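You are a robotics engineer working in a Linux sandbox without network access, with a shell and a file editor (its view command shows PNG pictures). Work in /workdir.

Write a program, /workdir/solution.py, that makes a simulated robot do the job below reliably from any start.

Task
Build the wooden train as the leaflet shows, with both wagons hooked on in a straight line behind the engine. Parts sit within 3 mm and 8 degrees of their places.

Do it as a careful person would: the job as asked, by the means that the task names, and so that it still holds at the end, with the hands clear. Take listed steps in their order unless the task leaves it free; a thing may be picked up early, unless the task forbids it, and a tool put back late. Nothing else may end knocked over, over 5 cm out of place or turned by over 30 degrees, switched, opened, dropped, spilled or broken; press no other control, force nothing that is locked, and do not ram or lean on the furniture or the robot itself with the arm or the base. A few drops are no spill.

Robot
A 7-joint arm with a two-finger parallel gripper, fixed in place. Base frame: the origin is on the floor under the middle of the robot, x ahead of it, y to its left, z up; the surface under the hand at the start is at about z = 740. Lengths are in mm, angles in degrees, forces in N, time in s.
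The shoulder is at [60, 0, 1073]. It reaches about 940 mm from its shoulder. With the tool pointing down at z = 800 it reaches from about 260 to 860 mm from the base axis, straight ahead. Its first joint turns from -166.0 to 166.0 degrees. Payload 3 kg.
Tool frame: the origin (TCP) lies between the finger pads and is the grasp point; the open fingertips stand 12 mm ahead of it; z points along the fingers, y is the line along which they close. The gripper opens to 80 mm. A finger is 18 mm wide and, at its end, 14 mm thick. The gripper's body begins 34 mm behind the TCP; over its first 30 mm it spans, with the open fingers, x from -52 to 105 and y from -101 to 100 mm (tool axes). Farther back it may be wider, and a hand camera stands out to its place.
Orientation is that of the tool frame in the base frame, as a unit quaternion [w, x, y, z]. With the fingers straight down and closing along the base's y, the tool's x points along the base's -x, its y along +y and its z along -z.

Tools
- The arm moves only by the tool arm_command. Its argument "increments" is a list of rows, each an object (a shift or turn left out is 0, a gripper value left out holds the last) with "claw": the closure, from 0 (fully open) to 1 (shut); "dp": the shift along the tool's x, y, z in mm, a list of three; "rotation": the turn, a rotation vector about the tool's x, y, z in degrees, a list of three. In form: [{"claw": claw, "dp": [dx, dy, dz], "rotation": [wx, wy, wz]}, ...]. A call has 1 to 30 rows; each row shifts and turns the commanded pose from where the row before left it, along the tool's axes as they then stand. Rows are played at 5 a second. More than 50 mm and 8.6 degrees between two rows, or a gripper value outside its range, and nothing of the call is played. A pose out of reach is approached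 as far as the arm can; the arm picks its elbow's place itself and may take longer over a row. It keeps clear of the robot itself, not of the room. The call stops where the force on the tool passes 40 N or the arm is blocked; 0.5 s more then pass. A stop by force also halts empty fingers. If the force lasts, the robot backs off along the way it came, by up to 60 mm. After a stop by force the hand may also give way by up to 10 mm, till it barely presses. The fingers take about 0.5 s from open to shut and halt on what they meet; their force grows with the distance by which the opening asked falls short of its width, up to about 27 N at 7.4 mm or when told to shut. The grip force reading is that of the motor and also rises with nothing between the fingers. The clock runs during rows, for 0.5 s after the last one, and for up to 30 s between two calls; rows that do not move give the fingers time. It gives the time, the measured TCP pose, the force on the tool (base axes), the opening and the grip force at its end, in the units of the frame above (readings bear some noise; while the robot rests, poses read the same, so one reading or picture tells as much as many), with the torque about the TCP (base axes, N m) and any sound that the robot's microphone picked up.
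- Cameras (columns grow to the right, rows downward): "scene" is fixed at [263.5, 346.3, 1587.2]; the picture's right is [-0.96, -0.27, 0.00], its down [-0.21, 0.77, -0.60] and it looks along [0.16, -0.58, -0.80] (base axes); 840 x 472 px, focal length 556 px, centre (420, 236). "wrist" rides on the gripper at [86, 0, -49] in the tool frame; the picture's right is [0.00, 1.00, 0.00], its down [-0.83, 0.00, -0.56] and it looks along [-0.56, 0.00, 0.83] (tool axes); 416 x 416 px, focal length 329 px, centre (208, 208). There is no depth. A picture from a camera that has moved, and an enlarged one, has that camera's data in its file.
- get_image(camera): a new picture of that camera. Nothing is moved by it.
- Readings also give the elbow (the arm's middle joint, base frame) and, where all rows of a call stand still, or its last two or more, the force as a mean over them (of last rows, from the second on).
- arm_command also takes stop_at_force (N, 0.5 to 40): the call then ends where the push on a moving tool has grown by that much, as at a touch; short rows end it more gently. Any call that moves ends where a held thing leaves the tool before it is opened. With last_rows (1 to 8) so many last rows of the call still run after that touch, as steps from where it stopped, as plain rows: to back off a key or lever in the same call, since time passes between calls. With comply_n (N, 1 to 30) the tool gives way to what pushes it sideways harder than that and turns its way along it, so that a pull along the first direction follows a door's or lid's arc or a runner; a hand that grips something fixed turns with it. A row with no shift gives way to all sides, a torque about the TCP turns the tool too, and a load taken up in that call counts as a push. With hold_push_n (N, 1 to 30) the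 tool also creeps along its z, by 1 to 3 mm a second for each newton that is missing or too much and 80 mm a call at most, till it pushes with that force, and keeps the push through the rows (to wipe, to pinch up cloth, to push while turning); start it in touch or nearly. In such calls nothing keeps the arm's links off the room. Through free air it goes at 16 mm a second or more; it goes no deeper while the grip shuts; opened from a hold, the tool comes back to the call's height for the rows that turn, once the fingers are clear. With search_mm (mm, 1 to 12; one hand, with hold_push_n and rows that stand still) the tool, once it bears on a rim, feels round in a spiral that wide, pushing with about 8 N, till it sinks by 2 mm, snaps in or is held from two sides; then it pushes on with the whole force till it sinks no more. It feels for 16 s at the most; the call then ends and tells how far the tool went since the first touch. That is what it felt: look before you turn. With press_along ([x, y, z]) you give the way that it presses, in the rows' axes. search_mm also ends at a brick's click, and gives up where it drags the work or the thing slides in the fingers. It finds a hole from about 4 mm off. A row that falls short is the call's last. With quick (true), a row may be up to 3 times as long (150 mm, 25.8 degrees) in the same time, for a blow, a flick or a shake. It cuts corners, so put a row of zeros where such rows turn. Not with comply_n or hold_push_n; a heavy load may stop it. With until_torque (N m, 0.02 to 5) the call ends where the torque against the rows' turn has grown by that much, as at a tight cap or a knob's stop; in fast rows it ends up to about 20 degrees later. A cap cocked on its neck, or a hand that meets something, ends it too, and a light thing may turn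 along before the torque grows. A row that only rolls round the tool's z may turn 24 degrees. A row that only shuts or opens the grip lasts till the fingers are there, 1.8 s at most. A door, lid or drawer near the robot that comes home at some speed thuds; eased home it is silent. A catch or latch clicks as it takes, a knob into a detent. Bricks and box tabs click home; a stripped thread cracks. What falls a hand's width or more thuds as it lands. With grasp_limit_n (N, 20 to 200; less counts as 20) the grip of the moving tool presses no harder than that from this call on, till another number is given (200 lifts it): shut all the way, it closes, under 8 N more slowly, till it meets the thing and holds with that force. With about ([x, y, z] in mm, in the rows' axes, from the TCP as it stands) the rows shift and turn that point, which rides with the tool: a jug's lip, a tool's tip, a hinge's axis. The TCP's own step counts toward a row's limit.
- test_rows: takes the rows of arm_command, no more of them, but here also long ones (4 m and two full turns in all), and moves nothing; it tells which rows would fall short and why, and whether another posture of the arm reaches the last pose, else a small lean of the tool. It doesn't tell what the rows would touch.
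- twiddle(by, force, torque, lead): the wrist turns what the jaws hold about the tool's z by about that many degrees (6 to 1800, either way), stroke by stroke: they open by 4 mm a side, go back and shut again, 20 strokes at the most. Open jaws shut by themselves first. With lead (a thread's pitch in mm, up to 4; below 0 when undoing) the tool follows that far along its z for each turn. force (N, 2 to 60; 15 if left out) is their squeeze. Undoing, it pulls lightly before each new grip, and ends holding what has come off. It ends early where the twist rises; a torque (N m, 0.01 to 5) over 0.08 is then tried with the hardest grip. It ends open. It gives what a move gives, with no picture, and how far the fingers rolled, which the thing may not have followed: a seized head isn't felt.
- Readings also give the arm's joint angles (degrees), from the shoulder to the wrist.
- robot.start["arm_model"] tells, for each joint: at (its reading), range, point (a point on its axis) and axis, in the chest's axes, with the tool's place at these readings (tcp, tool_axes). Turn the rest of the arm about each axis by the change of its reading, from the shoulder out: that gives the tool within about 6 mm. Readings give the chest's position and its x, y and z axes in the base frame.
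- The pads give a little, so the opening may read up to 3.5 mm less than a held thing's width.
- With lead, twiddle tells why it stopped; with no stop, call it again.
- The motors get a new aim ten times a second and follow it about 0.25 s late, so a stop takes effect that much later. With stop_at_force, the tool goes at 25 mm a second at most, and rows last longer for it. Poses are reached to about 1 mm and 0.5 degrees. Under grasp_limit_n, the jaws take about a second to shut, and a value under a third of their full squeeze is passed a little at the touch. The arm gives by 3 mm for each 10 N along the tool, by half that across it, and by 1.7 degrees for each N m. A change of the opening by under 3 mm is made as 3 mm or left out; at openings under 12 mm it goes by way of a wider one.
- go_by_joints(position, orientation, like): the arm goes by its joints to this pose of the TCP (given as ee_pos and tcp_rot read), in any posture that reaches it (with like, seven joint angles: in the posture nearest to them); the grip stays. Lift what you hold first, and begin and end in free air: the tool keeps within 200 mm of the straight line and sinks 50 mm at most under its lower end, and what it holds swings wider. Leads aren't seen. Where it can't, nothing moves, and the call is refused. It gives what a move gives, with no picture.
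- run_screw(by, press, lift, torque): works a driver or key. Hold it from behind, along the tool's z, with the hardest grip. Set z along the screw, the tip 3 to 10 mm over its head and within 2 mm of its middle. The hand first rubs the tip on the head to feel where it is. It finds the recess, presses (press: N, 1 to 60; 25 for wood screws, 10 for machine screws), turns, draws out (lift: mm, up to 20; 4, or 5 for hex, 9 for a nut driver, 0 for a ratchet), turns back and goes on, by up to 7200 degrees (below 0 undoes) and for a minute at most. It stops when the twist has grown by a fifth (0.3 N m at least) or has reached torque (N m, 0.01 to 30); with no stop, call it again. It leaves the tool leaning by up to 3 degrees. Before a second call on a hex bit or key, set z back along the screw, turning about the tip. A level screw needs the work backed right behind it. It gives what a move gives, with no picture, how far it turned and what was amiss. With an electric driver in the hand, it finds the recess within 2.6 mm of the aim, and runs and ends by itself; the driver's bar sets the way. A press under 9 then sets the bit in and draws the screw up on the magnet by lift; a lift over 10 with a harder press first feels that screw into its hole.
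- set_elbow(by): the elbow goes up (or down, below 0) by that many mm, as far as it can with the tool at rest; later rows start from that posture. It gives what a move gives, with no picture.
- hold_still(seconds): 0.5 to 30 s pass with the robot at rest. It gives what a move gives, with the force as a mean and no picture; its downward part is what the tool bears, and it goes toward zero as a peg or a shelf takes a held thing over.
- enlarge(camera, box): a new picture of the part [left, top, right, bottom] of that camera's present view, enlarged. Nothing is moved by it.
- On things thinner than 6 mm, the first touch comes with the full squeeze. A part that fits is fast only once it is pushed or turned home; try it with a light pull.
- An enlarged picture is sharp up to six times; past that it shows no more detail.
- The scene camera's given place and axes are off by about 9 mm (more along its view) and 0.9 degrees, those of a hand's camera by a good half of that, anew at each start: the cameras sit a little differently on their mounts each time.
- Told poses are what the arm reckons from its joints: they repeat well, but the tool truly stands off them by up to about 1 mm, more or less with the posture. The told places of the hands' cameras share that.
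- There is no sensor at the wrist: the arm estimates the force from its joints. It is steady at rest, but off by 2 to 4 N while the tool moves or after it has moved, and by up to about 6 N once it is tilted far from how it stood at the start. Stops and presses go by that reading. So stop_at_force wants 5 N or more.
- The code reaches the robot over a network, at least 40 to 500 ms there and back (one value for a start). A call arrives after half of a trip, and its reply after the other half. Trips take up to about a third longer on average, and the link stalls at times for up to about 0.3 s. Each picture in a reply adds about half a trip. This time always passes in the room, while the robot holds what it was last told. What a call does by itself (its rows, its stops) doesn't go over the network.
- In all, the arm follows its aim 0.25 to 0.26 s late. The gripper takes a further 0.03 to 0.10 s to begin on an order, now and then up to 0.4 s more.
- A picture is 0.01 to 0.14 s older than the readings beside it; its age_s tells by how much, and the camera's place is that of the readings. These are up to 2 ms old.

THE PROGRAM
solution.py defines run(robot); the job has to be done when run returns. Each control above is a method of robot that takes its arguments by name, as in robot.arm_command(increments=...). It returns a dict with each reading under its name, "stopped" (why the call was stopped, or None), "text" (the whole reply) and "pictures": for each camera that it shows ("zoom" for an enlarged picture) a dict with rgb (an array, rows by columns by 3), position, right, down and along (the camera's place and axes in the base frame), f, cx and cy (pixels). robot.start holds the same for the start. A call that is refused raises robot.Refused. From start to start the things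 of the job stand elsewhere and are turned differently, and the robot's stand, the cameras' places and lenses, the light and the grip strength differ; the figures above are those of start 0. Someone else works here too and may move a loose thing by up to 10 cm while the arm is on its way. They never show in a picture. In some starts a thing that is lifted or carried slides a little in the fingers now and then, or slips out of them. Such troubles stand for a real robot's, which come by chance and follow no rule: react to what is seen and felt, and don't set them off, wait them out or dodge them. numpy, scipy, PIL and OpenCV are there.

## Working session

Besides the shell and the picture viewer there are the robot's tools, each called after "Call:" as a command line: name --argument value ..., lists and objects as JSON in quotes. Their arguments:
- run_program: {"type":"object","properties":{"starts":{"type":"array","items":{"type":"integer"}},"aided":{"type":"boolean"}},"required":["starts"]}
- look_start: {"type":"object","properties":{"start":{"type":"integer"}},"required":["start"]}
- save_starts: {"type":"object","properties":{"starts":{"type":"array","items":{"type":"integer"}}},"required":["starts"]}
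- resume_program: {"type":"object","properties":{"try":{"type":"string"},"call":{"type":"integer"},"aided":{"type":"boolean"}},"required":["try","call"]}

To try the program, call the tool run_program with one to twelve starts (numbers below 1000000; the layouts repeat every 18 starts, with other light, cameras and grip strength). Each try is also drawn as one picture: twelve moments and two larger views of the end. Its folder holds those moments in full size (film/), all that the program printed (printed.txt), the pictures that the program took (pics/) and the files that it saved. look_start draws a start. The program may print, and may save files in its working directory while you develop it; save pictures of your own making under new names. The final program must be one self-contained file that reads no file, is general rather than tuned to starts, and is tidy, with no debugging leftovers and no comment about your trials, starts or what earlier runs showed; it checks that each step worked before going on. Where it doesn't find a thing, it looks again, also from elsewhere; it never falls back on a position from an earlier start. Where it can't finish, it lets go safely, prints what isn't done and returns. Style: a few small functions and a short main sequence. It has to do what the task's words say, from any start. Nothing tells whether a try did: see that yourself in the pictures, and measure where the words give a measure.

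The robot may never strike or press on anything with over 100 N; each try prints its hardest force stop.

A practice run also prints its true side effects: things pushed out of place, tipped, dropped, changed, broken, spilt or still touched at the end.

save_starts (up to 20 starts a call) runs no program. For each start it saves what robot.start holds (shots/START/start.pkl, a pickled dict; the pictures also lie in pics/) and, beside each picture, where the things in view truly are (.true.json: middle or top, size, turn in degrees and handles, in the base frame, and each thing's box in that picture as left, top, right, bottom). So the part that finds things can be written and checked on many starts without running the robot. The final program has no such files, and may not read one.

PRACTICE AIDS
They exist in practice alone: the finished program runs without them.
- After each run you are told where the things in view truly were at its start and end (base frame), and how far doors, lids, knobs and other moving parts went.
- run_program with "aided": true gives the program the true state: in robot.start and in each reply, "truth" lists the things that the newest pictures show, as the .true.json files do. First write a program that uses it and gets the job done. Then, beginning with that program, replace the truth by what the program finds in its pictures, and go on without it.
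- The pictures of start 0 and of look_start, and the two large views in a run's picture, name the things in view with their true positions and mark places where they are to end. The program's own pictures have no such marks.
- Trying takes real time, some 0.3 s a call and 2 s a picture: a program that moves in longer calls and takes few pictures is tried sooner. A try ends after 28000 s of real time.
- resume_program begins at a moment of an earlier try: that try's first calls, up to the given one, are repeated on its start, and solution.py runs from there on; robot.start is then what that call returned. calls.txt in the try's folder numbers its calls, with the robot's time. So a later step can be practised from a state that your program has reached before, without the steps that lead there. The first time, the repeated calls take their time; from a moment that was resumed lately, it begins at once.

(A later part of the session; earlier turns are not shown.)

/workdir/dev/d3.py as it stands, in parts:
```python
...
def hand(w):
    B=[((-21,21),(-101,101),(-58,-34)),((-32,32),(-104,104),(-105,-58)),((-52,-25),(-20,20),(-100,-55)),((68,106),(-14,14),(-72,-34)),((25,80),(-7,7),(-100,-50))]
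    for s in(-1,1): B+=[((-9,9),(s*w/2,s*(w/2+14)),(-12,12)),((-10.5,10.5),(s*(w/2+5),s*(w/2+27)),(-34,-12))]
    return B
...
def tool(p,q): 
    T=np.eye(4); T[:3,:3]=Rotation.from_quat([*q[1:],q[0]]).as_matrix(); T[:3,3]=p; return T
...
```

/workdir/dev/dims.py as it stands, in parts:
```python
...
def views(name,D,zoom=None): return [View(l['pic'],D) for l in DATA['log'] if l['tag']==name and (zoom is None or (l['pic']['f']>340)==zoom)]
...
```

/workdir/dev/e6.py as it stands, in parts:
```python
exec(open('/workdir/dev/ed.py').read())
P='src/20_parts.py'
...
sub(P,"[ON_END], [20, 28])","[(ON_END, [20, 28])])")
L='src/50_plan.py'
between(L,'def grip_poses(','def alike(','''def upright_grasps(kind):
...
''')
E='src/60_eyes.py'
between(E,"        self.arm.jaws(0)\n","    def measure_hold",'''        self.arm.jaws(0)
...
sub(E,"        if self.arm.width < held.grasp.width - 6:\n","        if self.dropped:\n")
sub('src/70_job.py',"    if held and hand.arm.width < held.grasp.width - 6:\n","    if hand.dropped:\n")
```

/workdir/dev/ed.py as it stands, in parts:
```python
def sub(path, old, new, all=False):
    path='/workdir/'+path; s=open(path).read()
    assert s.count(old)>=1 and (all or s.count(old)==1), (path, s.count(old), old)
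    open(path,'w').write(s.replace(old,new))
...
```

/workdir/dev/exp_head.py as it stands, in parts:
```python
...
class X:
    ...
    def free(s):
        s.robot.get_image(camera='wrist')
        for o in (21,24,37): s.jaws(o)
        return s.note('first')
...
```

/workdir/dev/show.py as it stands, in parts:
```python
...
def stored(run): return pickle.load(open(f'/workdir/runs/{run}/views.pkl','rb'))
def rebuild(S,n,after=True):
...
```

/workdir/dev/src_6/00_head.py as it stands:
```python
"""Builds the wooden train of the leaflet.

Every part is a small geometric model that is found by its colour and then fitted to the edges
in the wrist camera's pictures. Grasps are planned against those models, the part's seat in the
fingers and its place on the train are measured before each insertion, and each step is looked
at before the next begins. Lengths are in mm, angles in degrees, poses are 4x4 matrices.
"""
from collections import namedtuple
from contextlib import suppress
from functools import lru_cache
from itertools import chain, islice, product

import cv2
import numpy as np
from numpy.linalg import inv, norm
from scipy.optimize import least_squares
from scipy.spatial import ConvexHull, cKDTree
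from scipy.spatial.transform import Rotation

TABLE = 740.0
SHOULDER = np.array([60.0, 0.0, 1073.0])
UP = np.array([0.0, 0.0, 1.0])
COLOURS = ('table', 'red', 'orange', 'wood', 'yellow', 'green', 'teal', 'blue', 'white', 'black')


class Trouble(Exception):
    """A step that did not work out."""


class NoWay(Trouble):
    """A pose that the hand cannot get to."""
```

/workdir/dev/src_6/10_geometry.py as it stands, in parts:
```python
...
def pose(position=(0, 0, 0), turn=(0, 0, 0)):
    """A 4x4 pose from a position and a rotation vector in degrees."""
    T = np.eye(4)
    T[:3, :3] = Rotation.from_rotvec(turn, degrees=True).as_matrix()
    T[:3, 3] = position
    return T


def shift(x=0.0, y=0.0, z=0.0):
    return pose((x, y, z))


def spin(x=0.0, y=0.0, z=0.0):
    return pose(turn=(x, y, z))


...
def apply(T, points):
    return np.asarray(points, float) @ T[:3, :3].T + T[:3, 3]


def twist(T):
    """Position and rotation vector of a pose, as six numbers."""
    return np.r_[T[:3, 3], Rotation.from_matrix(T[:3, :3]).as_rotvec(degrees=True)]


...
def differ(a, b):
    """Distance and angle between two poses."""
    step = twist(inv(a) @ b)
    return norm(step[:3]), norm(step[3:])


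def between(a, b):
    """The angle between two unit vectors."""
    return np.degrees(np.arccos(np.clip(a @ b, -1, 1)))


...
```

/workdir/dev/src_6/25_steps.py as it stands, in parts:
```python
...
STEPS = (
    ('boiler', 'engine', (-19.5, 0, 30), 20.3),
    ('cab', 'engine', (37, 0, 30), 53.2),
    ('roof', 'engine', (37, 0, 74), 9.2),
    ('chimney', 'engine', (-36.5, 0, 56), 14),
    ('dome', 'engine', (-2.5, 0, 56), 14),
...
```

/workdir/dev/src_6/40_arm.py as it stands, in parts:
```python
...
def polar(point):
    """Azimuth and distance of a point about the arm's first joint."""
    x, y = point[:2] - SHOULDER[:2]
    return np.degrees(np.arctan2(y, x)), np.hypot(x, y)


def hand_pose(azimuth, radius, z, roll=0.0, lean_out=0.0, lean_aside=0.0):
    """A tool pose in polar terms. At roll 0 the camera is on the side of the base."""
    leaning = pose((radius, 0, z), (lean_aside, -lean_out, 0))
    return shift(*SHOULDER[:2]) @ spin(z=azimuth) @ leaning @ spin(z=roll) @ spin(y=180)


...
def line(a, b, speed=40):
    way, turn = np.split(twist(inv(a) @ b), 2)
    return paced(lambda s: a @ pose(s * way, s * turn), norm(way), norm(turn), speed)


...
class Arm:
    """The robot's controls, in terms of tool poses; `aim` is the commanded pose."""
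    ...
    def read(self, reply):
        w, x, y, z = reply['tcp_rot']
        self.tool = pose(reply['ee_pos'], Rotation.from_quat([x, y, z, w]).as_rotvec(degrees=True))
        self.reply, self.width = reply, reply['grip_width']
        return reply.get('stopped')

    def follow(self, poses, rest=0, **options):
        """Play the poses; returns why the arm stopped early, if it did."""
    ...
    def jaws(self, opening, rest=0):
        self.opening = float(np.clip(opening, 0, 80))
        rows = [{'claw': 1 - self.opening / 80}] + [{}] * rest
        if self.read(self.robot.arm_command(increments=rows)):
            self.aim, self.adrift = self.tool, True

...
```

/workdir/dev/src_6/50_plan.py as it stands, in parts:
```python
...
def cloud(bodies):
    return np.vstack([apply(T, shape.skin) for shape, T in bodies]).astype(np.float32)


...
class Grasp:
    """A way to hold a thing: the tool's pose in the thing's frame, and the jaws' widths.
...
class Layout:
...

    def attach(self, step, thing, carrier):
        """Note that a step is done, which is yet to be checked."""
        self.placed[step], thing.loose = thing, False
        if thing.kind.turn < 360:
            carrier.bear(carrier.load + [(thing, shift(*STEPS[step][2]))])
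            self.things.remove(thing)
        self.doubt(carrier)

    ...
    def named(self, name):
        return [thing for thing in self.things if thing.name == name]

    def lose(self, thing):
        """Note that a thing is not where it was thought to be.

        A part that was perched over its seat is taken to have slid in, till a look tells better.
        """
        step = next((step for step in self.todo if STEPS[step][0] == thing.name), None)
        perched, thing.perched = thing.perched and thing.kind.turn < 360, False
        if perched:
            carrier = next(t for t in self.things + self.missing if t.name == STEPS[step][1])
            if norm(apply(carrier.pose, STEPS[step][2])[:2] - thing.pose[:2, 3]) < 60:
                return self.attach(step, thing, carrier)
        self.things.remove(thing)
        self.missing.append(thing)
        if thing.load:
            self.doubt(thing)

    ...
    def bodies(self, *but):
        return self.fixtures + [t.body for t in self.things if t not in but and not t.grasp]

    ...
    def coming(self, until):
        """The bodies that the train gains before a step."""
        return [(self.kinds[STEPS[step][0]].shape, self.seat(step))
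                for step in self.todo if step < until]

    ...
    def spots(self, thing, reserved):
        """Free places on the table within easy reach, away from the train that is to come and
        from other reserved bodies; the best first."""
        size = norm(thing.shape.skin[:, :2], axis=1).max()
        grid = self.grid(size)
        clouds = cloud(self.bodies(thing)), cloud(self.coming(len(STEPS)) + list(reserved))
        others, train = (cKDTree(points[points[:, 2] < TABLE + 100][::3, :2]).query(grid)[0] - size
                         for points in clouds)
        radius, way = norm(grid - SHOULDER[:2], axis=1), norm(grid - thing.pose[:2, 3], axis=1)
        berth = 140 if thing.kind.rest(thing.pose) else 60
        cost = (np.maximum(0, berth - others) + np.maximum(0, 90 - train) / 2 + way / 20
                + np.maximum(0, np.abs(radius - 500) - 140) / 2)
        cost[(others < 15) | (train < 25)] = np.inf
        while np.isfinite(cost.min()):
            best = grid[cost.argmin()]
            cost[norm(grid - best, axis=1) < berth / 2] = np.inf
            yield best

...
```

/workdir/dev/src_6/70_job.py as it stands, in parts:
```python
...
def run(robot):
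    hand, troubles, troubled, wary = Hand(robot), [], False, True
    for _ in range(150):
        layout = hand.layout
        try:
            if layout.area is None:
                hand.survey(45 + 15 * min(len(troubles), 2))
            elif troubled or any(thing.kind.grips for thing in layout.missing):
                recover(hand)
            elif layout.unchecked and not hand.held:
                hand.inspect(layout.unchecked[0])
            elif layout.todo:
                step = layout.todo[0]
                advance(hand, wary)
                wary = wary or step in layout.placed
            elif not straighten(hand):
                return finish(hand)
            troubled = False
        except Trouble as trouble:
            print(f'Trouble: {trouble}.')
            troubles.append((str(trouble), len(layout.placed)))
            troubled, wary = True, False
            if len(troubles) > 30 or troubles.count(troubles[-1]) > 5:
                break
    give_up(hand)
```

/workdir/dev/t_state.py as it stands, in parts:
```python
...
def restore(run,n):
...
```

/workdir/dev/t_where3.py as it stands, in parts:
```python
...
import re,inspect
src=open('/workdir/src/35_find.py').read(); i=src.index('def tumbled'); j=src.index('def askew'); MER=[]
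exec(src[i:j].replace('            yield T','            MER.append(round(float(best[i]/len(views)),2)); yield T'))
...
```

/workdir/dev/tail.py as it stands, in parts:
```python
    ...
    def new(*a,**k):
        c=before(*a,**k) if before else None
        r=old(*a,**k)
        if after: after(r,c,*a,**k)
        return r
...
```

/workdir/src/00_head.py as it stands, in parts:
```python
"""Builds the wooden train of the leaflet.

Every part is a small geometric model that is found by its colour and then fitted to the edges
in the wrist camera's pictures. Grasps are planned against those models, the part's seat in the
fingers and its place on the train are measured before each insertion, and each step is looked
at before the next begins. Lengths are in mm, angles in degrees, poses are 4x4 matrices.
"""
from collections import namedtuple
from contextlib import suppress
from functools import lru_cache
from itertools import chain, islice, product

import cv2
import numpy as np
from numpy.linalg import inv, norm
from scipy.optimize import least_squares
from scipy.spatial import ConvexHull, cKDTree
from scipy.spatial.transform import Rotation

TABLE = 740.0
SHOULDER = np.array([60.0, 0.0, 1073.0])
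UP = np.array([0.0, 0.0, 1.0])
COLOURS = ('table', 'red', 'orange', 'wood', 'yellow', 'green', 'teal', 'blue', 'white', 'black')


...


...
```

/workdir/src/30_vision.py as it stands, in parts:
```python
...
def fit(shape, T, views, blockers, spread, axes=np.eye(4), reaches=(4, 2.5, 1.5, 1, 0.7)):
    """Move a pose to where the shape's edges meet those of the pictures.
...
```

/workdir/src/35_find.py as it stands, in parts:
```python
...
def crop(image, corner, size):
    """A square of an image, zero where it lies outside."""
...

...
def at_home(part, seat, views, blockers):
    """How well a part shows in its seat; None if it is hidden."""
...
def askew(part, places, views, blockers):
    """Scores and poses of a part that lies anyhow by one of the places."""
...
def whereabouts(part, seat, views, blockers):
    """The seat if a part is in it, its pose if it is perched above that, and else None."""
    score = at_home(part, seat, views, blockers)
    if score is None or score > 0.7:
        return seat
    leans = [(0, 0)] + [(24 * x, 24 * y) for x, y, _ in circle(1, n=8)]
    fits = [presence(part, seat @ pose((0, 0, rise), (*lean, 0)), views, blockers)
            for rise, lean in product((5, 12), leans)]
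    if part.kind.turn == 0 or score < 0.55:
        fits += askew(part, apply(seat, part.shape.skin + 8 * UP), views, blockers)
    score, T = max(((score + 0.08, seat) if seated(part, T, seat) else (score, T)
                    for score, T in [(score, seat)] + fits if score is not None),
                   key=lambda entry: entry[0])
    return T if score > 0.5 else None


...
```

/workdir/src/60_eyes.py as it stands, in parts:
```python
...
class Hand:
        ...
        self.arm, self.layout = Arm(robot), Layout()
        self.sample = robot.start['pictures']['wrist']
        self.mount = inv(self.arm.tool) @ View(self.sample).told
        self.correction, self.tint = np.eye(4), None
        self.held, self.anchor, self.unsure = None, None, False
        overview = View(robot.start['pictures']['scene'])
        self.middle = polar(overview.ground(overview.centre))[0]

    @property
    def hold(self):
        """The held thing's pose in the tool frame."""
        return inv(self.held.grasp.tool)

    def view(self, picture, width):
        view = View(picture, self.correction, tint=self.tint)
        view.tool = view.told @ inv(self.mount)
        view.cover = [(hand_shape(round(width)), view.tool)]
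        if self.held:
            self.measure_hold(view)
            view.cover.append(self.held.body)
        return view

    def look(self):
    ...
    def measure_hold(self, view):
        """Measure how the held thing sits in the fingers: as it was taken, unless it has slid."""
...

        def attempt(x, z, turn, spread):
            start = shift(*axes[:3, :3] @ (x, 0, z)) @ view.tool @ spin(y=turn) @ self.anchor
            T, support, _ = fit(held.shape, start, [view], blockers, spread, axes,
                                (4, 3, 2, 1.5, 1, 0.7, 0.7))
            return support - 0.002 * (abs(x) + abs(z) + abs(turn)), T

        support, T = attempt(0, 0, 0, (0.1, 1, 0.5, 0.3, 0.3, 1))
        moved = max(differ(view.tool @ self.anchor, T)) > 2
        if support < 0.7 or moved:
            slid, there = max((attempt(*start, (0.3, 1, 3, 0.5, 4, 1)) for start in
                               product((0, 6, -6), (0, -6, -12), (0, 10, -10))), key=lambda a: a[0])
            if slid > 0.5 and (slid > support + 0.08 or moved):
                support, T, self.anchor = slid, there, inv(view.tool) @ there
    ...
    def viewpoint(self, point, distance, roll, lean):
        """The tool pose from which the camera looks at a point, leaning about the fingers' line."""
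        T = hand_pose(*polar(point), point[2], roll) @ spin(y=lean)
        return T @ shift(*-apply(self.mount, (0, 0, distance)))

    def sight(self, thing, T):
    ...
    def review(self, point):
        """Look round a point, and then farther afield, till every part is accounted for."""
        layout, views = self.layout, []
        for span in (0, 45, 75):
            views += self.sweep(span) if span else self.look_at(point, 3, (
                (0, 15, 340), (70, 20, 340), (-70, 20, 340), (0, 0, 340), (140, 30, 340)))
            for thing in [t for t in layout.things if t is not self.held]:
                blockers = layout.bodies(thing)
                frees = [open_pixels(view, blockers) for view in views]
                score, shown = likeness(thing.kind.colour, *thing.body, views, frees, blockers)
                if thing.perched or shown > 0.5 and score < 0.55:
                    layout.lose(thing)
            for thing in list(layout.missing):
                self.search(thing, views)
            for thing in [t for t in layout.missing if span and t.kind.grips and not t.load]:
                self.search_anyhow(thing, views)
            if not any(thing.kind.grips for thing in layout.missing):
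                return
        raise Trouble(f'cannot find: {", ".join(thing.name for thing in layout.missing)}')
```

View /workdir/dev/a.png

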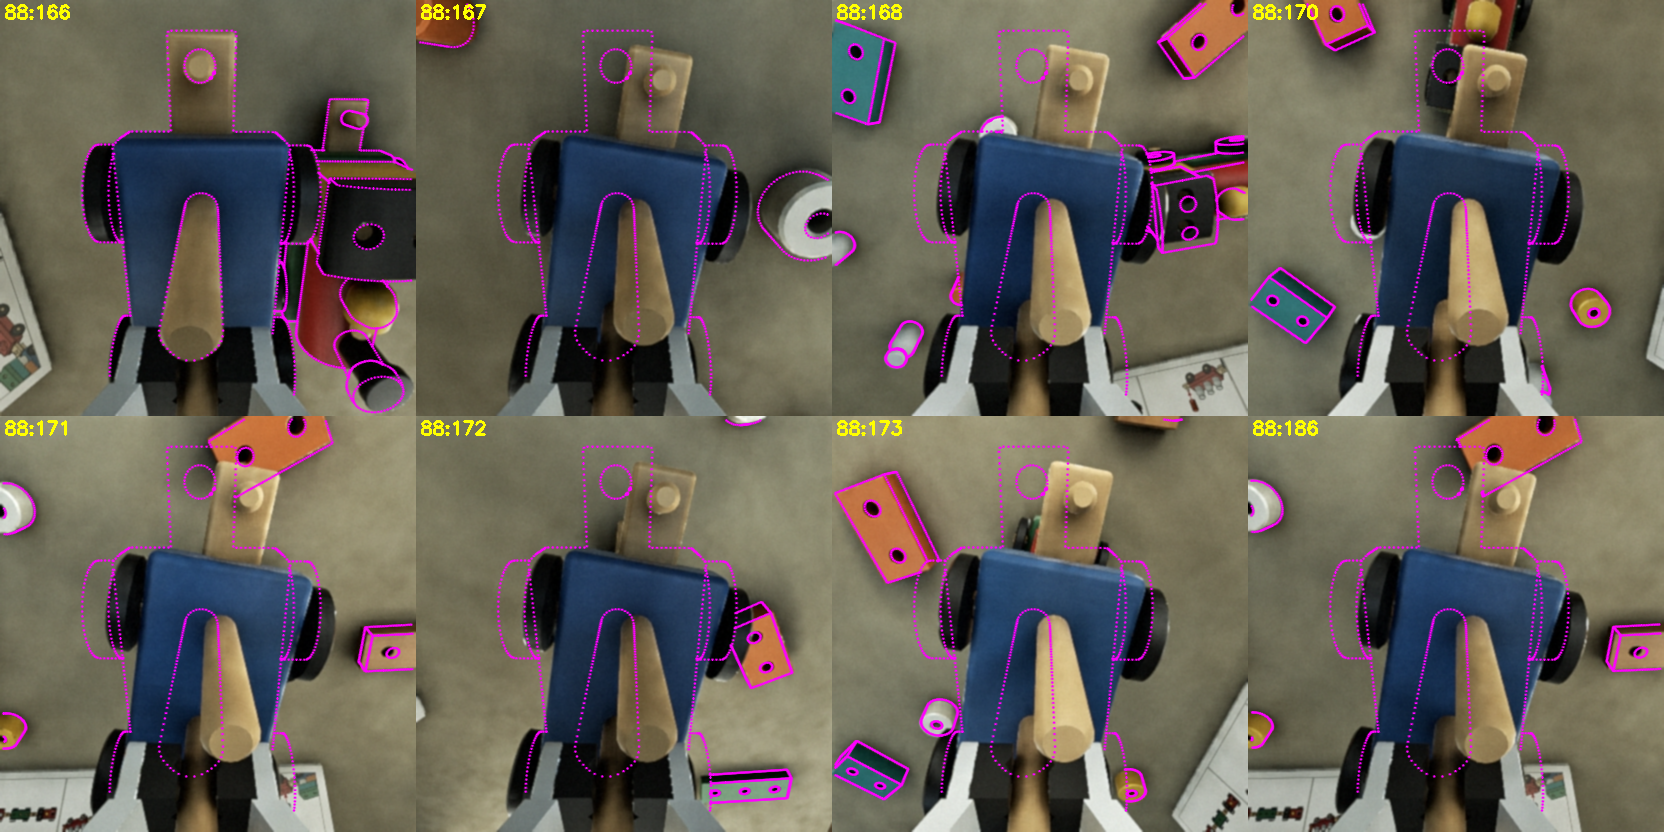

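```bash
cd /workdir; python3 - <<'E'
exec(open('/workdir/dev/ed.py').read())
sub('src/60_eyes.py','''        def attempt(x, z, turn, spread):
            start = shift(*axes[:3, :3] @ (x, 0, z)) @ view.tool @ spin(y=turn) @ self.anchor
            T, support, _ = fit(held.shape, start, [view], blockers, spread, axes,
                                (4, 3, 2, 1.5, 1, 0.7, 0.7))
            return support - 0.002 * (abs(x) + abs(z) + abs(turn)), T

        support, T = attempt(0, 0, 0, (0.1, 1, 0.5, 0.3, 0.3, 1))
        moved = max(differ(view.tool @ self.anchor, T)) > 2
        if support < 0.7 or moved:
            slid, there = max((attempt(*start, (0.3, 1, 3, 0.5, 4, 1)) for start in
                               product((0, 6, -6), (0, -6, -12), (0, 10, -10))), key=lambda a: a[0])
''','''        def attempt(x, z, tilt, twirl, spread):
            start = view.tool @ spin(y=tilt) @ self.anchor @ spin(z=twirl)
            T, support, _ = fit(held.shape, shift(*axes[:3, :3] @ (x, 0, z)) @ start, [view],
                                blockers, spread, axes, (4, 3, 2, 1.5, 1, 0.7, 0.7))
            return support - 0.002 * norm((x, z, tilt, twirl), 1), T

        support, T = attempt(0, 0, 0, 0, (0.1, 1, 0.5, 0.3, 0.3, 1))
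        moved = max(differ(view.tool @ self.anchor, T)) > 2
        if support < 0.7 or moved:
            twirls = (0, 8, -8, 16, -16, 24, -24) if held.grasp.width < 12 else (0,)
            starts = product((0, 6, -6), (0, -6, -12), (0, 10, -10), twirls)
            slid, there = max((attempt(*start, (0.3, 1, 3, 0.5, 4, len(twirls) ** 0.7))
                               for start in starts), key=lambda entry: entry[0])
''')
sub('src/60_eyes.py','''        """The tool pose from which the camera looks at a point, leaning about the fingers' line."""
        T = hand_pose(*polar(point), point[2], roll) @ spin(y=lean)
        return T @ shift(*-apply(self.mount, (0, 0, distance)))
''','''        """The tool pose, leaning about the fingers' line, from which the camera sees a point:
        in the middle of its picture, or in a corner that the held thing leaves free."""
        T = hand_pose(*polar(point), point[2], roll) @ spin(y=lean)
        ray = np.array((0.4, -0.4, 1.2) if self.held else (0, 0, 1))
        return T @ shift(*-apply(self.mount, distance * ray))
''')
sub('src/60_eyes.py','''        """Look round a point, and then farther afield, till every part is accounted for."""
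''','''        """Look round a point, and then farther afield, till every part is accounted for.

        A long search is left for when the hand is empty.
        """
''')
sub('src/60_eyes.py','''            if not any(thing.kind.grips for thing in layout.missing):
                return
''','''            if not layout.lacking or span and self.held:
                return
''')
sub('src/60_eyes.py','''            for thing in [t for t in layout.missing if span and t.kind.grips and not t.load]:
''','''            for thing in [t for t in layout.lacking if span and not t.load]:
''')
sub('src/60_eyes.py','''for thing in layout.missing)}')''','''for thing in layout.lacking)}')''')
sub('src/70_job.py',"elif troubled or any(thing.kind.grips for thing in layout.missing):","elif troubled or layout.lacking and not hand.held:")
sub('src/50_plan.py','''    def attach(self, step, thing, carrier):
''','''    @property
    def lacking(self):
        """Those of the missing things that the train needs."""
        return [thing for thing in self.missing if thing.kind.grips]

    def attach(self, step, thing, carrier):
''')
sub('src/50_plan.py','''        return [thing for thing in self.things if thing.name == name]
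''','''        return [thing for thing in self.things + self.missing if thing.name == name]
''')
sub('src/50_plan.py',"carrier = next(t for t in self.things + self.missing if t.name == STEPS[step][1])","carrier, = self.named(STEPS[step][1])")
sub('src/50_plan.py','''        clouds = cloud(self.bodies(thing)), cloud(self.coming(len(STEPS)) + list(reserved))
''','''        reserved = list(reserved) + [t.body for t in self.missing if t.pose is not None]
        clouds = cloud(self.bodies(thing)), cloud(self.coming(len(STEPS)) + reserved)
''')
E
grep -n "named(" src/*.py
cat > dev/t_88.py <<'E'
__name__='x'; exec(open('/workdir/dev/t_state.py').read())
run='072_start88'; S=stored(run)
class H(Hand):
    def __init__(s): pass
class A: width=10.1
for n in (166,167,168,171):
    L=restore(run,n); h=H(); h.layout=L; h.arm=A(); w=L.named('goods wagon')[0]; h.held=w; h.anchor=S[165]['hold']; w.grasp=Grasp(inv(h.anchor),10)
    v=rebuild(S,n,after=False)[0]; t0=time.time(); h.measure_hold(v); print(n,h.unsure,twist(inv(S[165]['hold'])@h.hold).round(1),round(time.time()-t0,1))
for n in (115,118,155,163): print([(t['centre'],t.get('tilt')) for t in S[n-1]['truth'] if 'dome' in t['name']])
E
timeout 300 python3 dev/t_88.py; K=2 C=3 python3 dev/m.py 072_start88:153,154,155; python3 -c "
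from PIL import Image
im=Image.open('/workdir/dev/a.png'); W=Image.new('RGB',(1500,500))
for i in range(3): W.paste(im.crop((832*i+166,150,832*i+666,650)),(500*i,0))
W.save('/workdir/dev/a.png')"
```

```text
src/50_plan.py:271:    def named(self, name):
src/50_plan.py:282:            carrier, = self.named(STEPS[step][1])
src/50_plan.py:301:        if self.named(carrier)[0].loose:
src/50_plan.py:303:        return self.named(carrier)[0].pose @ shift(*place)
src/50_plan.py:319:        part = min(self.named(STEPS[step][0]), key=lambda t: norm(t.pose[:2, 3] - goal[:2, 3]))
src/50_plan.py:331:            yield self.shunting(*self.named('engine'), now)
src/60_eyes.py:230:            self.layout.doubt(*self.layout.named('engine'))
src/70_job.py:109:    carrier, = layout.named(STEPS[step][1])
src/70_job.py:175:    engine, = hand.layout.named('engine')
166 False [ 0.1 -0.2  0.  -0.2 -0.4 -0. ] 0.0
167 False [-4.1  0.3  0.4 -0.1  3.5 -9.2] 6.9
168 False [-5.7  0.5 -0.8 -0.2  5.  -9.4] 6.7Traceback (most recent call last):
  File "/workdir/dev/t_88.py", line 7, in <module>
    L=restore(run,n); h=H(); h.layout=L; h.arm=A(); w=L.named('goods wagon')[0]; h.held=w; h.anchor=S[165]['hold']; w.grasp=Grasp(inv(h.anchor),10)
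  File "<string>", line 13, in restore
IndexError: list index out of range
```

View /workdir/dev/a.png

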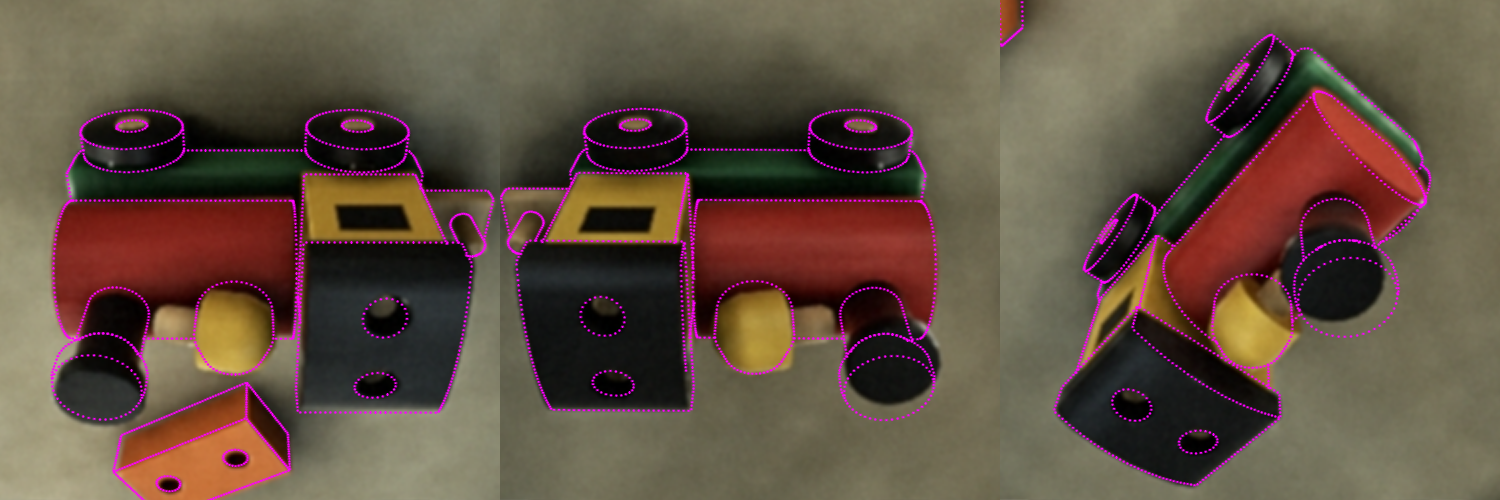

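```bash
cd /workdir; sed -i 's/(166,167,168,171)/(166,)/' dev/t_88.py; cat >> dev/t_88.py <<'E'
for ns in ((116,117,118),(153,154,155)):
    L=restore(run,ns[-1]); eng=L.named('engine')[0]; eng.pose=[T for n,T,_ in S[ns[-1]]['things'] if n=='engine'][0]
    vs=[rebuild(S,n,after=False)[0] for n in ns]
    for part,seat in [(p,s) for p,s in eng.load if p.name in('dome','chimney')]:
        bl=L.bodies(eng)+[(eng.kind.shape,eng.pose)]+[(p.shape,eng.pose@s) for p,s in eng.load if p is not part]; seat=eng.pose@seat
        d=lambda T:(apply(inv(seat),T[:3,3]).round().tolist(),round(between(T[:3,2],UP)))
        print(part.name,at_home(part,seat,vs,bl),[(round(float(s),2),d(T)) for s,T in askew(part,apply(seat,part.shape.skin+8*UP),vs,bl)])
E
timeout 300 python3 dev/t_88.py; grep -h "inspected" runs/06[78]*/log.txt runs/072*/log.txt | grep -o "dome 0\.[0-9]*" | sort | uniq -c | awk '{printf "%s:%s ",$3,$1}'; echo;  grep -h "inspected" runs/06[78]*/log.txt runs/072*/log.txt | grep -o "chimne 0\.[0-9]*" | sort | uniq -c | awk '{printf "%s:%s ",$3,$1}'
```

```text
166 False [ 0.1 -0.2  0.  -0.2 -0.4 -0. ] 0.0
[([452.0, 387.0, 819.0], 77)]
[([452.0, 387.0, 819.0], 77)]
[([451.0, 387.0, 819.0], 78)]
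[([451.0, 387.0, 819.0], 78)]
chimney 0.10223795201317877 []
dome 0.6258732859078828 [(0.78, ([-22.0, 2.0, 19.0], 78)), (0.78, ([-22.0, 2.0, 19.0], 78)), (0.65, ([-19.0, 1.0, 12.0], 59)), (0.66, ([-19.0, 7.0, 16.0], 71)), (0.63, ([-0.0, 4.0, 5.0], 16)), (0.64, ([-17.0, -3.0, 10.0], 52)), (0.64, ([-1.0, 6.0, 5.0], 21)), (0.63, ([-11.0, -3.0, 4.0], 30)), (0.65, ([-1.0, 5.0, 5.0], 18))]
dome 0.726022132345148 [(0.84, ([-22.0, 0.0, 19.0], 78)), (0.76, ([-22.0, -1.0, 21.0], 82)), (0.72, ([-6.0, 10.0, 4.0], 33)), (0.71, ([-14.0, 6.0, 7.0], 44)), (0.78, ([-0.0, 6.0, 2.0], 17)), (0.78, ([-0.0, 7.0, 2.0], 17)), (0.69, ([0.0, 7.0, 3.0], 20)), (0.72, ([-4.0, 11.0, 5.0], 34)), (0.61, ([-19.0, -9.0, 30.0], 106)), (0.69, ([-0.0, 7.0, 3.0], 20)), (0.68, ([3.0, 16.0, 8.0], 47)), (0.71, ([-2.0, 13.0, 5.0], 35)), (0.7, ([-13.0, 7.0, 7.0], 43)), (0.61, ([19.0, 0.0, 15.0], 68)), (0.62, ([-13.0, -14.0, 36.0], 122))]
chimney 0.5717913190412974 []
0.05:1 0.07:1 0.08:1 0.10:1 0.11:1 0.47:1 0.63:1 0.64:1 0.73:1 0.77:2 0.78:3 0.80:2 0.81:7 0.82:11 0.83:3 0.84:6 0.85:14 0.86:10 0.87:6 0.88:3 
0.07:4 0.08:1 0.09:2 0.10:1 0.11:2 0.25:1 0.51:2 0.55:4 0.56:4 0.57:5 0.58:8 0.59:5 0.60:6 0.61:4 0.62:2 0.63:4 0.64:9 0.65:3 0.66:6 0.67:4 0.68:11 0.69:4 0.70:1 0.71:1 0.72:1 0.73:4 0.74:3 0.75:1 
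```

```bash
cd /workdir; python3 - <<'E'
exec(open('/workdir/dev/ed.py').read())
sub('src/35_find.py',"    if score is None or score > 0.7:\n        return seat","    if score is None or score > (0.8 if any(part.kind.rocks) else 0.7):\n        return seat")
E
for a in "072_start88 105 111" "072_start78 101 107" "072_start79 189 195" "068_start89 121 127"; do set -- $a; echo == $1; sed -n "$2,$3p" runs/$1/calls.txt | cut -c1-110;  W=150 dev/l.sh $1 $2 $3 | grep "descend\|lowered\|jaws\|SOUND\|STOP"; done; cat dev/tab.py | head -40
```

```text
== 072_start88
105 198.9 s arm_command
106 199.3 s get_image
107 203.2 s arm_command
108 203.6 s get_image
109 206.4 s arm_command
110 207.6 s arm_command
111 209.5 s arm_command
[107 t203] descend 24 TOUCH 3.4 fix [0.4,0,-0.5,-0.2,0.1,-0.3] err [-0.3,-0.5,-3.4,-0.1,-0.2,0.2] F [1.3,-0.2,1.3]
[108 t203] lowered True chimney [0.3,-1,-0.3,0.1,-0.1,-0.2]
[109 t206] jaws 31 30.6 0.2
[110 t208] jaws 37.0 36.7 0.0
== 072_start78
101 168.2 s arm_command
102 168.2 s get_image
103 171.5 s arm_command
104 171.6 s get_image
105 174.2 s arm_command
106 175.2 s arm_command
107 176.8 s arm_command
[103 t172] descend 24 TOUCH 3.3 fix [0.4,0.1,-0.6,-0.1,0,-0.2] err [0 0.7,-3.3,0.2,0.1,0.2] F [1.2,-0.2,0.2]
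[104 t172] lowered True chimney [0.1,0.4,-0.5,-0.1,0.1,-0.1]
[105 t174] jaws 31 31.4 0.1
[106 t175] jaws 37.0 37.2 0.1
== 072_start79
189 326.3 s arm_command
190 326.5 s get_image
191 329.7 s arm_command
192 329.9 s get_image
193 332.6 s arm_command
194 333.7 s arm_command
195 335.5 s arm_command
[191 t330] descend 24 TOUCH 4.9 fix [0 -0.2,0.2,0.1,-0.2,0.1] err [0.2,-0.8,-4.8,-0.1,0.1,-0.3] F [0,0.4,0.2]
[192 t330] lowered True dome [-1,-0.2,1,0.1,0.1,0.3]
[193 t330] SOUND heard: thud,thud,thud,thud
[193 t333] jaws 29 28.9 0.0
[194 t334] jaws 35.0 35.0 0.0
== 068_start89
121 231.2 s arm_command
122 231.4 s get_image
123 234.7 s arm_command
124 234.9 s get_image
125 237.0 s arm_command
126 238.1 s arm_command
127 239.8 s arm_command
[123 t235] descend 24 fix [0.2,-0.2,-0.2,-0.2,0 -0.1] err [-0.4,1.1,-3.5,0.1,0.1,0 F [0,-1.5,8.5]
[124 t235] lowered True chimney [0.8,0.3,-0.7,-0.1,0.1,0.1]
[125 t235] STOPPED arm_command stopped in row 3: the force on the tool passed its limit at 113 N (the readings are from after the stop); the commanded
[125 t235] SOUND heard: thud
[125 t237] jaws 31 31.2 0.1
[126 t238] jaws 37.0 37.2 0.1
import pickle,sys,re,os,numpy as np
exec(open('/workdir/dev/load.py').read())
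for r in sys.argv[1:]:
    if not os.path.exists(f'{r}/views.pkl'): continue
    S=pickle.load(open(f'{r}/views.pkl','rb')); log=open(f'{r}/log.txt').read().split('\n'); mv=None
    for i,l in enumerate(log):
        if 'MOVE' in l: mv=l
        m=re.match(r'\[(\d+) t\d+\]\s+lowered True (chimney|dome)',l)
        if m and ' seat ' in mv:
            c=int(m[1]); k=next(j for j,e in enumerate(S) if e['call']==c); e,n=S[k],S[min(k+1,len(S)-1)]
            tr=lambda e,nm:next((t for t in e['truth'] if t['name']==nm),None)
            cam=View(dict(e['cam'],rgb=np.zeros((8,8,3)))).told@inv(e['mount']); E=next(T for a,T,_ in e['things'] if a=='engine')
            P=inv(E)@cam@e['hold']; off=P[:3,3]-((-36.5,0,56) if m[2]=='chimney' else (-2.5,0,56))
            d=next(x for x in log[i::-1] if 'descend' in x); F=np.array(eval(d.split(' F ')[1]))@E[:3,:3]
            er=np.array(eval(re.search(r'err (\[.*?\])',d)[1]))[:3]@(inv(E)@cam)[:3,:3].T
            out=[]
            for nm,z in (('black chimney',818),('yellow steam dome',813))[:1+(m[2]=='dome')]:
                t=tr(n,nm) or next((tr(x,nm) for x in S[k+1:] if tr(x,nm)),None)
                if t and abs(t['centre'][2]-z)<2.6: out.append(f"t{t['tilt']}")
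                else: out.append('POP'+(str((apply(inv(E),t['centre'])[:2]-P[:2,3]).round().astype(int).tolist()) if t else ''))
            print(r[5:],c,m[2][0],re.search(r'grip \[.*?(\d+)\.0\]',mv)[1],'off',off.round(1).tolist(),'tilt',np.degrees(P[:2,2]).round(1).tolist(),'err',er.round(1).tolist(),'F',F.round().astype(int).tolist(),'T' if 'TOUCH' in d else '',*out)
```

```bash
cd /workdir; timeout 400 python3 dev/tab.py $(ls -d runs/067* runs/068* runs/072* | grep -v 068_start83) 2>&1 | sed 's/, /,/g; s/_start/:/' | sort -k3,3 -k4,4 | cut -c1-130
```

```text
067:72 147 c 37 off [-0.0,1.0,-1.4] tilt [-0.3,-0.3] err [-0.4,0.6,2.8] F [-1,-2,1] T t8
067:72 333 c 37 off [-0.3,-1.4,-2.3] tilt [-0.2,0.0] err [-0.4,0.1,1.6] F [0,-2,5]  t8
067:73 108 c 37 off [1.2,-0.1,-0.6] tilt [-0.3,0.1] err [0.9,-0.1,3.1] F [-1,0,1] T t8
067:73 305 c 37 off [0.6,-0.1,0.8] tilt [-0.0,-0.4] err [0.5,-0.0,4.6] F [0,0,0] T t8
067:73 652 c 37 off [0.3,-0.1,-1.0] tilt [0.1,-0.1] err [0.4,0.0,2.8] F [-2,0,2] T t8
067:76 113 c 37 off [0.2,0.5,-0.8] tilt [-0.4,-0.2] err [0.1,0.3,3.3] F [-1,-2,1] T t8
067:80 508 c 37 off [-0.9,-0.1,-0.1] tilt [0.2,0.1] err [-0.2,-0.1,3.7] F [-2,-1,-1] T t8
067:81 151 c 37 off [-0.2,-0.1,-1.7] tilt [-0.2,-0.1] err [-0.4,-0.3,2.5] F [1,-3,9]  t8
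067:82 133 c 37 off [0.2,0.2,-0.4] tilt [0.2,-0.1] err [0.2,0.2,3.3] F [-3,-1,1] T t8
068:76 112 c 37 off [0.5,0.4,-0.8] tilt [-0.4,0.0] err [0.2,0.7,3.2] F [-1,0,0] T t8
068:86 131 c 37 off [-0.2,0.3,-1.3] tilt [-0.3,0.2] err [-0.3,0.5,2.9] F [0,0,0] T t8
068:87 132 c 37 off [0.2,0.3,-0.2] tilt [0.0,-0.2] err [0.4,0.3,3.6] F [0,-1,1] T t8
072:75 175 c 37 off [0.4,1.1,-1.3] tilt [-0.2,-0.0] err [0.2,0.9,2.8] F [2,0,1] T t8
072:77 108 c 37 off [0.4,-0.2,-1.1] tilt [-0.3,-0.4] err [0.7,-0.1,2.7] F [-2,0,3] T t3
072:78 104 c 37 off [-0.4,0.1,-0.5] tilt [-0.3,-0.2] err [-0.7,0.0,3.3] F [1,0,0] T POP[-154,187]
072:78 228 c 37 off [-0.4,0.0,-0.2] tilt [-0.4,0.2] err [-0.2,0.1,3.6] F [2,-1,6]  t8
072:79 165 c 37 off [0.4,-0.5,-0.4] tilt [-0.0,0.3] err [0.4,0.0,3.4] F [-1,0,2] T t8
072:88 108 c 37 off [1.0,0.3,-0.3] tilt [0.1,-0.4] err [0.5,0.3,3.4] F [1,1,1] T POP[-30,5]
072:88 260 c 37 off [0.8,0.2,0.4] tilt [0.1,-0.5] err [0.2,0.4,4.2] F [0,0,0] T t5
067:74 128 c 50 off [-0.0,0.6,-0.5] tilt [-0.3,0.4] err [0.2,0.5,3.6] F [2,0,1] T t8
067:75 148 c 50 off [1.1,0.7,-1.1] tilt [-0.4,0.0] err [0.5,0.3,3.0] F [1,-1,7]  t8
068:84 152 c 50 off [-0.3,1.4,-0.7] tilt [-0.2,-0.2] err [-0.1,0.7,3.1] F [1,0,5]  t8
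068:85 108 c 50 off [-0.1,0.3,-0.2] tilt [0.3,-0.1] err [0.5,0.6,3.4] F [1,-1,7]  t8
068:89 124 c 50 off [-0.3,0.8,-0.7] tilt [-0.4,0.2] err [-1.1,0.4,3.5] F [1,-1,9]  POP[-40,70]
072:88 394 c 50 off [0.7,-0.2,-1.9] tilt [-0.7,0.3] err [-0.1,-0.1,1.9] F [0,1,3]  t8
067:72 240 d 26 off [0.2,-0.1,-0.0] tilt [-0.4,-0.1] err [0.7,0.1,4.0] F [1,-1,1] T POP[-88,83] POP[-267,115]
067:72 380 d 26 off [-0.8,-0.5,0.4] tilt [-0.5,-0.2] err [-0.3,-0.0,4.6] F [0,-1,2] T t8 t4
067:73 134 d 26 off [1.5,-0.4,0.7] tilt [-0.5,-0.0] err [1.6,-0.1,4.4] F [-1,1,0] T t8 t8
067:73 351 d 26 off [1.1,-0.2,-0.4] tilt [0.1,-0.1] err [0.8,0.3,3.3] F [0,0,0] T t8 t5
067:73 719 d 26 off [0.3,-0.4,0.1] tilt [0.1,0.4] err [0.6,0.0,3.6] F [0,-1,3] T t8 t7
067:74 154 d 26 off [0.2,0.1,-0.4] tilt [-0.5,-0.1] err [0.5,-0.0,3.6] F [2,1,1] T t8 t7
067:75 173 d 26 off [0.4,0.1,-0.9] tilt [0.2,-0.0] err [0.6,0.1,2.8] F [1,-1,2] T t8 t8
067:76 139 d 26 off [-0.8,0.7,-1.1] tilt [0.2,-0.0] err [0.1,0.4,3.1] F [1,-1,1] T t8 t8
067:80 534 d 26 off [-0.3,-0.7,0.2] tilt [0.1,0.1] err [-0.4,-0.2,4.4] F [-1,-3,1] T t8 t8
067:80 970 d 26 off [0.1,0.5,1.4] tilt [-0.1,0.0] err [-0.5,-0.1,5.7] F [0,-3,0] T POP[-157,-68] POP[723,-1179]
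067:81 207 d 26 off [-24.4,-113.8,-55.2] tilt [0.0,0.0] err [-0.8,-0.2,2.8] F [0,-2,7]  t8 POP[0,0]
067:81 226 d 26 off [0.5,0.9,1.1] tilt [-0.5,0.5] err [0.4,1.2,5.5] F [0,-1,2] T t8 t8
067:82 159 d 26 off [-0.8,-0.4,-0.2] tilt [-0.2,0.2] err [-0.8,0.2,3.5] F [-2,-2,2] T t8 t8
068:76 148 d 26 off [0.5,0.2,1.4] tilt [-0.1,0.2] err [0.1,-0.0,5.4] F [0,-1,0] T t8 t8
068:84 178 d 26 off [-0.9,0.1,0.0] tilt [-0.4,-0.3] err [0.3,0.4,4.1] F [1,0,2] T t8 t8
068:85 134 d 26 off [-0.1,-0.2,1.5] tilt [0.3,0.4] err [-0.7,0.4,5.2] F [1,0,1] T t8 t5
068:86 160 d 26 off [0.2,0.3,1.1] tilt [-0.5,-0.0] err [-0.3,0.6,5.0] F [-1,1,0] T t8 t7
068:87 158 d 26 off [0.7,0.4,0.6] tilt [0.1,-0.2] err [0.1,0.0,4.5] F [-1,0,3] T t8 t8
072:75 201 d 26 off [-0.5,0.7,0.3] tilt [-0.1,-0.3] err [0.2,0.2,4.1] F [1,0,1] T t8 t8
072:77 134 d 26 off [0.9,-0.1,0.2] tilt [-0.3,0.2] err [0.2,-0.2,4.3] F [-1,0,-1] T t3 t8
072:78 256 d 26 off [-0.4,0.7,-0.3] tilt [-0.3,0.2] err [-0.4,0.4,3.9] F [1,-1,1] T POP[-22,-2] t1
072:79 192 d 26 off [1.0,0.2,1.0] tilt [-0.4,0.4] err [0.2,0.8,4.8] F [0,0,0] T POP[-957,42] POP[-71,123]
072:88 294 d 26 off [0.9,0.5,1.4] tilt [0.4,-0.2] err [0.3,0.1,5.2] F [0,1,0] T POP[-77,43] POP[-6,0]
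```

```bash
cd /workdir; cat > dev/cyc_tail.py <<'E'

import pickle,time,random
def run(robot):
    q=open('/workdir/dev/queue.txt').read().split('\n'); open('/workdir/dev/queue.txt','w').write('\n'.join(q[1:]))
    runname,call,arm_,N=q[0].split(); N=int(N)
    e=next(e for e in pickle.load(open(f'/workdir/runs/{runname}/views.pkl','rb')) if e['call']==int(call))
    name=e['held']; E=next(T for a,T,_ in e['things'] if a=='engine'); a=Arm(robot); W=22 if name=='dome' else 24
    P=a.tool@e['hold']; S=E.copy(); S[:3,3]=P[:3,3]; S[2,3]=E[2,3]+56; H=inv(S@shift(z=P[2,3]-S[2,3]))@a.tool
    rng=np.random.default_rng(int(time.time()*1000)%2**31); n=0; tl=[]; fs=[]
    def state():
        tr={t['name']:t for t in robot.get_image(camera='scene')['truth']}
        out=''
        for nm,z in (('black chimney',818),('yellow steam dome',813))[:1+(name=='dome')]:
            t=tr.get(nm); out+='?' if t is None else 'X' if abs(t['centre'][2]-z)>3.5 or t['tilt']>14 else str(min(t['tilt'],9))
        return out
    def end(stage,s):
        line=f'{runname} {call} {name} {arm_} n={n} {stage} {s} tilts {" ".join(tl[-12:])} F {fs[-8:]}'
        print(line); open('/workdir/dev/cyc.txt','a').write(line+'\n')
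    phi,mode=float(arm_[1:]),arm_[0]
    for n in range(N):
        d=shift(*rng.normal(0,0.3,2)); at=lambda z,l:S@d@shift(z=z)@pose((0,0,7),(l,0,0))@shift(z=-7)@H
        a.follow([at(4,phi/2),at(6,phi/2)],rest=1)
        if mode=='T': a.follow([at(2,phi),at(-2,phi),at(-4,phi)],stop_at_force=7)
        if mode=='P': a.follow([at(3,phi*.75),at(1,phi),at(0,phi),at(-1,phi),at(-1.8,phi)],rest=2)
        fs.append(int(round(a.reply['force'][2])))
        s=state()
        if 'X' in s: return end('descent',s)
        a.jaws(W+7,rest=6); s=state(); tl.append(s)
        if 'X' in s: return end('RELEASE',s)
        a.follow([at(0,phi)],rest=1); a.jaws(0,rest=2); s=state()
        if 'X' in s: n+=1; return end('closing',s)
    n=N; end('none','')
E
cat > dev/cb.sh <<'E'
#!/bin/sh
cd /workdir; cat src/00_head.py src/10_geometry.py src/40_arm.py dev/cyc_tail.py > solution.py; printf '%s\n' "$@" > dev/queue.txt
E
chmod +x dev/cb.sh; cp solution.py dev/solution_072.py; dev/cb.sh "072_start79 192 P7 30" "072_start79 192 T0 30" "072_start79 192 P7 30"
```

```text
(no output)
```

Call:
resume_program --try "072_start79" --call 192 --aided true

```text
start 79: the program ran to its end; ended at 581 s after 208 calls; force stops 0; side effects: ft dome is still touched; picture: runs/073_start79/film.png
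truly, at the start (base frame, mm): toy engine middle [502.0, 416.0, 787.0], turned -33.0 degrees; red boiler block middle [272.0, 483.0, 760.0], turned 3.0 degrees; black chimney middle [262.0, 289.0, 762.0], turned 51.0 degrees; yellow steam dome middle [420.0, 682.0, 757.0], turned -56.0 degrees; yellow cab block middle [471.0, 303.0, 762.0], turned 106.0 degrees; black cab roof middle [310.0, 228.0, 748.0], turned -132.0 degrees; goods wagon middle [918.0, 123.0, 788.0], turned -53.0 degrees; orange long block middle [477.0, 186.0, 751.0], turned 105.0 degrees; white round block middle [615.0, 260.0, 751.0], turned 12.0 degrees; teal long block middle [570.0, 208.0, 751.0], turned -29.0 degrees; yellow round block middle [661.0, -126.0, 751.0], turned 162.0 degrees; green plank middle [156.0, 409.0, 746.0], turned 102.0 degrees; milk wagon middle [766.0, 12.0, 767.0], turned -35.0 degrees; toy milk churn middle [507.0, 67.0, 763.0], turned -70.0 degrees; toy milk churn middle [377.0, 290.0, 763.0], turned 95.0 degrees; toy milk churn middle [557.0, 131.0, 763.0], turned 110.0 degrees
truly, at the end (base frame, mm): toy engine middle [501.0, 412.0, 787.0], turned -44.0 degrees; red boiler block middle [476.0, 435.0, 790.0], turned -44.0 degrees; black chimney middle [413.0, 464.0, 750.0], turned 35.0 degrees; yellow steam dome middle [487.0, 423.0, 813.0], turned -73.0 degrees; yellow cab block middle [518.0, 397.0, 792.0], turned 135.0 degrees; black cab roof middle [517.0, 396.0, 821.0], turned -44.0 degrees; goods wagon middle [918.0, 123.0, 788.0], turned -53.0 degrees; orange long block middle [477.0, 186.0, 751.0], turned 105.0 degrees; white round block middle [615.0, 260.0, 751.0], turned 12.0 degrees; teal long block middle [570.0, 208.0, 751.0], turned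 -29.0 degrees; yellow round block middle [661.0, -126.0, 751.0], turned 162.0 degrees; green plank middle [156.0, 409.0, 746.0], turned 102.0 degrees; milk wagon middle [766.0, 12.0, 767.0], turned -35.0 degrees; toy milk churn middle [507.0, 67.0, 763.0], turned -70.0 degrees; toy milk churn middle [377.0, 290.0, 763.0], turned 95.0 degrees; toy milk churn middle [557.0, 131.0, 763.0], turned 110.0 degrees
072_start79 192 dome P7 n=26 closing X7 tilts 88 88 88 88 88 88 88 88 88 88 88 88 F [4, 5, 5, 5, 5, 4, 5, 4]
```

Call:
resume_program --try "072_start79" --call 192 --aided true

```text
start 79: the program ran to its end; ended at 345 s after 13 calls; force stops 0; side effects: none; picture: runs/074_start79/film.png
truly, at the start (base frame, mm): toy engine middle [502.0, 416.0, 787.0], turned -33.0 degrees; red boiler block middle [272.0, 483.0, 760.0], turned 3.0 degrees; black chimney middle [262.0, 289.0, 762.0], turned 51.0 degrees; yellow steam dome middle [420.0, 682.0, 757.0], turned -56.0 degrees; yellow cab block middle [471.0, 303.0, 762.0], turned 106.0 degrees; black cab roof middle [310.0, 228.0, 748.0], turned -132.0 degrees; goods wagon middle [918.0, 123.0, 788.0], turned -53.0 degrees; orange long block middle [477.0, 186.0, 751.0], turned 105.0 degrees; white round block middle [615.0, 260.0, 751.0], turned 12.0 degrees; teal long block middle [570.0, 208.0, 751.0], turned -29.0 degrees; yellow round block middle [661.0, -126.0, 751.0], turned 162.0 degrees; green plank middle [156.0, 409.0, 746.0], turned 102.0 degrees; milk wagon middle [766.0, 12.0, 767.0], turned -35.0 degrees; toy milk churn middle [507.0, 67.0, 763.0], turned -70.0 degrees; toy milk churn middle [377.0, 290.0, 763.0], turned 95.0 degrees; toy milk churn middle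 [557.0, 131.0, 763.0], turned 110.0 degrees
truly, at the end (base frame, mm): toy engine middle [505.0, 410.0, 787.0], turned -45.0 degrees; red boiler block middle [481.0, 433.0, 790.0], turned -44.0 degrees; black chimney middle [468.0, 443.0, 818.0], turned 27.0 degrees; yellow steam dome middle [489.0, 427.0, 820.0], turned 156.0 degrees; yellow cab block middle [520.0, 394.0, 792.0], turned 135.0 degrees; black cab roof middle [520.0, 393.0, 821.0], turned -45.0 degrees; goods wagon middle [918.0, 123.0, 788.0], turned -53.0 degrees; orange long block middle [477.0, 186.0, 751.0], turned 105.0 degrees; white round block middle [615.0, 260.0, 751.0], turned 12.0 degrees; teal long block middle [570.0, 208.0, 751.0], turned -29.0 degrees; yellow round block middle [661.0, -126.0, 751.0], turned 162.0 degrees; green plank middle [156.0, 409.0, 746.0], turned 102.0 degrees; milk wagon middle [766.0, 12.0, 767.0], turned -35.0 degrees; toy milk churn middle [507.0, 67.0, 763.0], turned -70.0 degrees; toy milk churn middle [377.0, 290.0, 763.0], turned 95.0 degrees; toy milk churn middle [557.0, 131.0, 763.0], turned 110.0 degrees
072_start79 192 dome T0 n=1 RELEASE 8X tilts 87 8X F [1, 1]
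```

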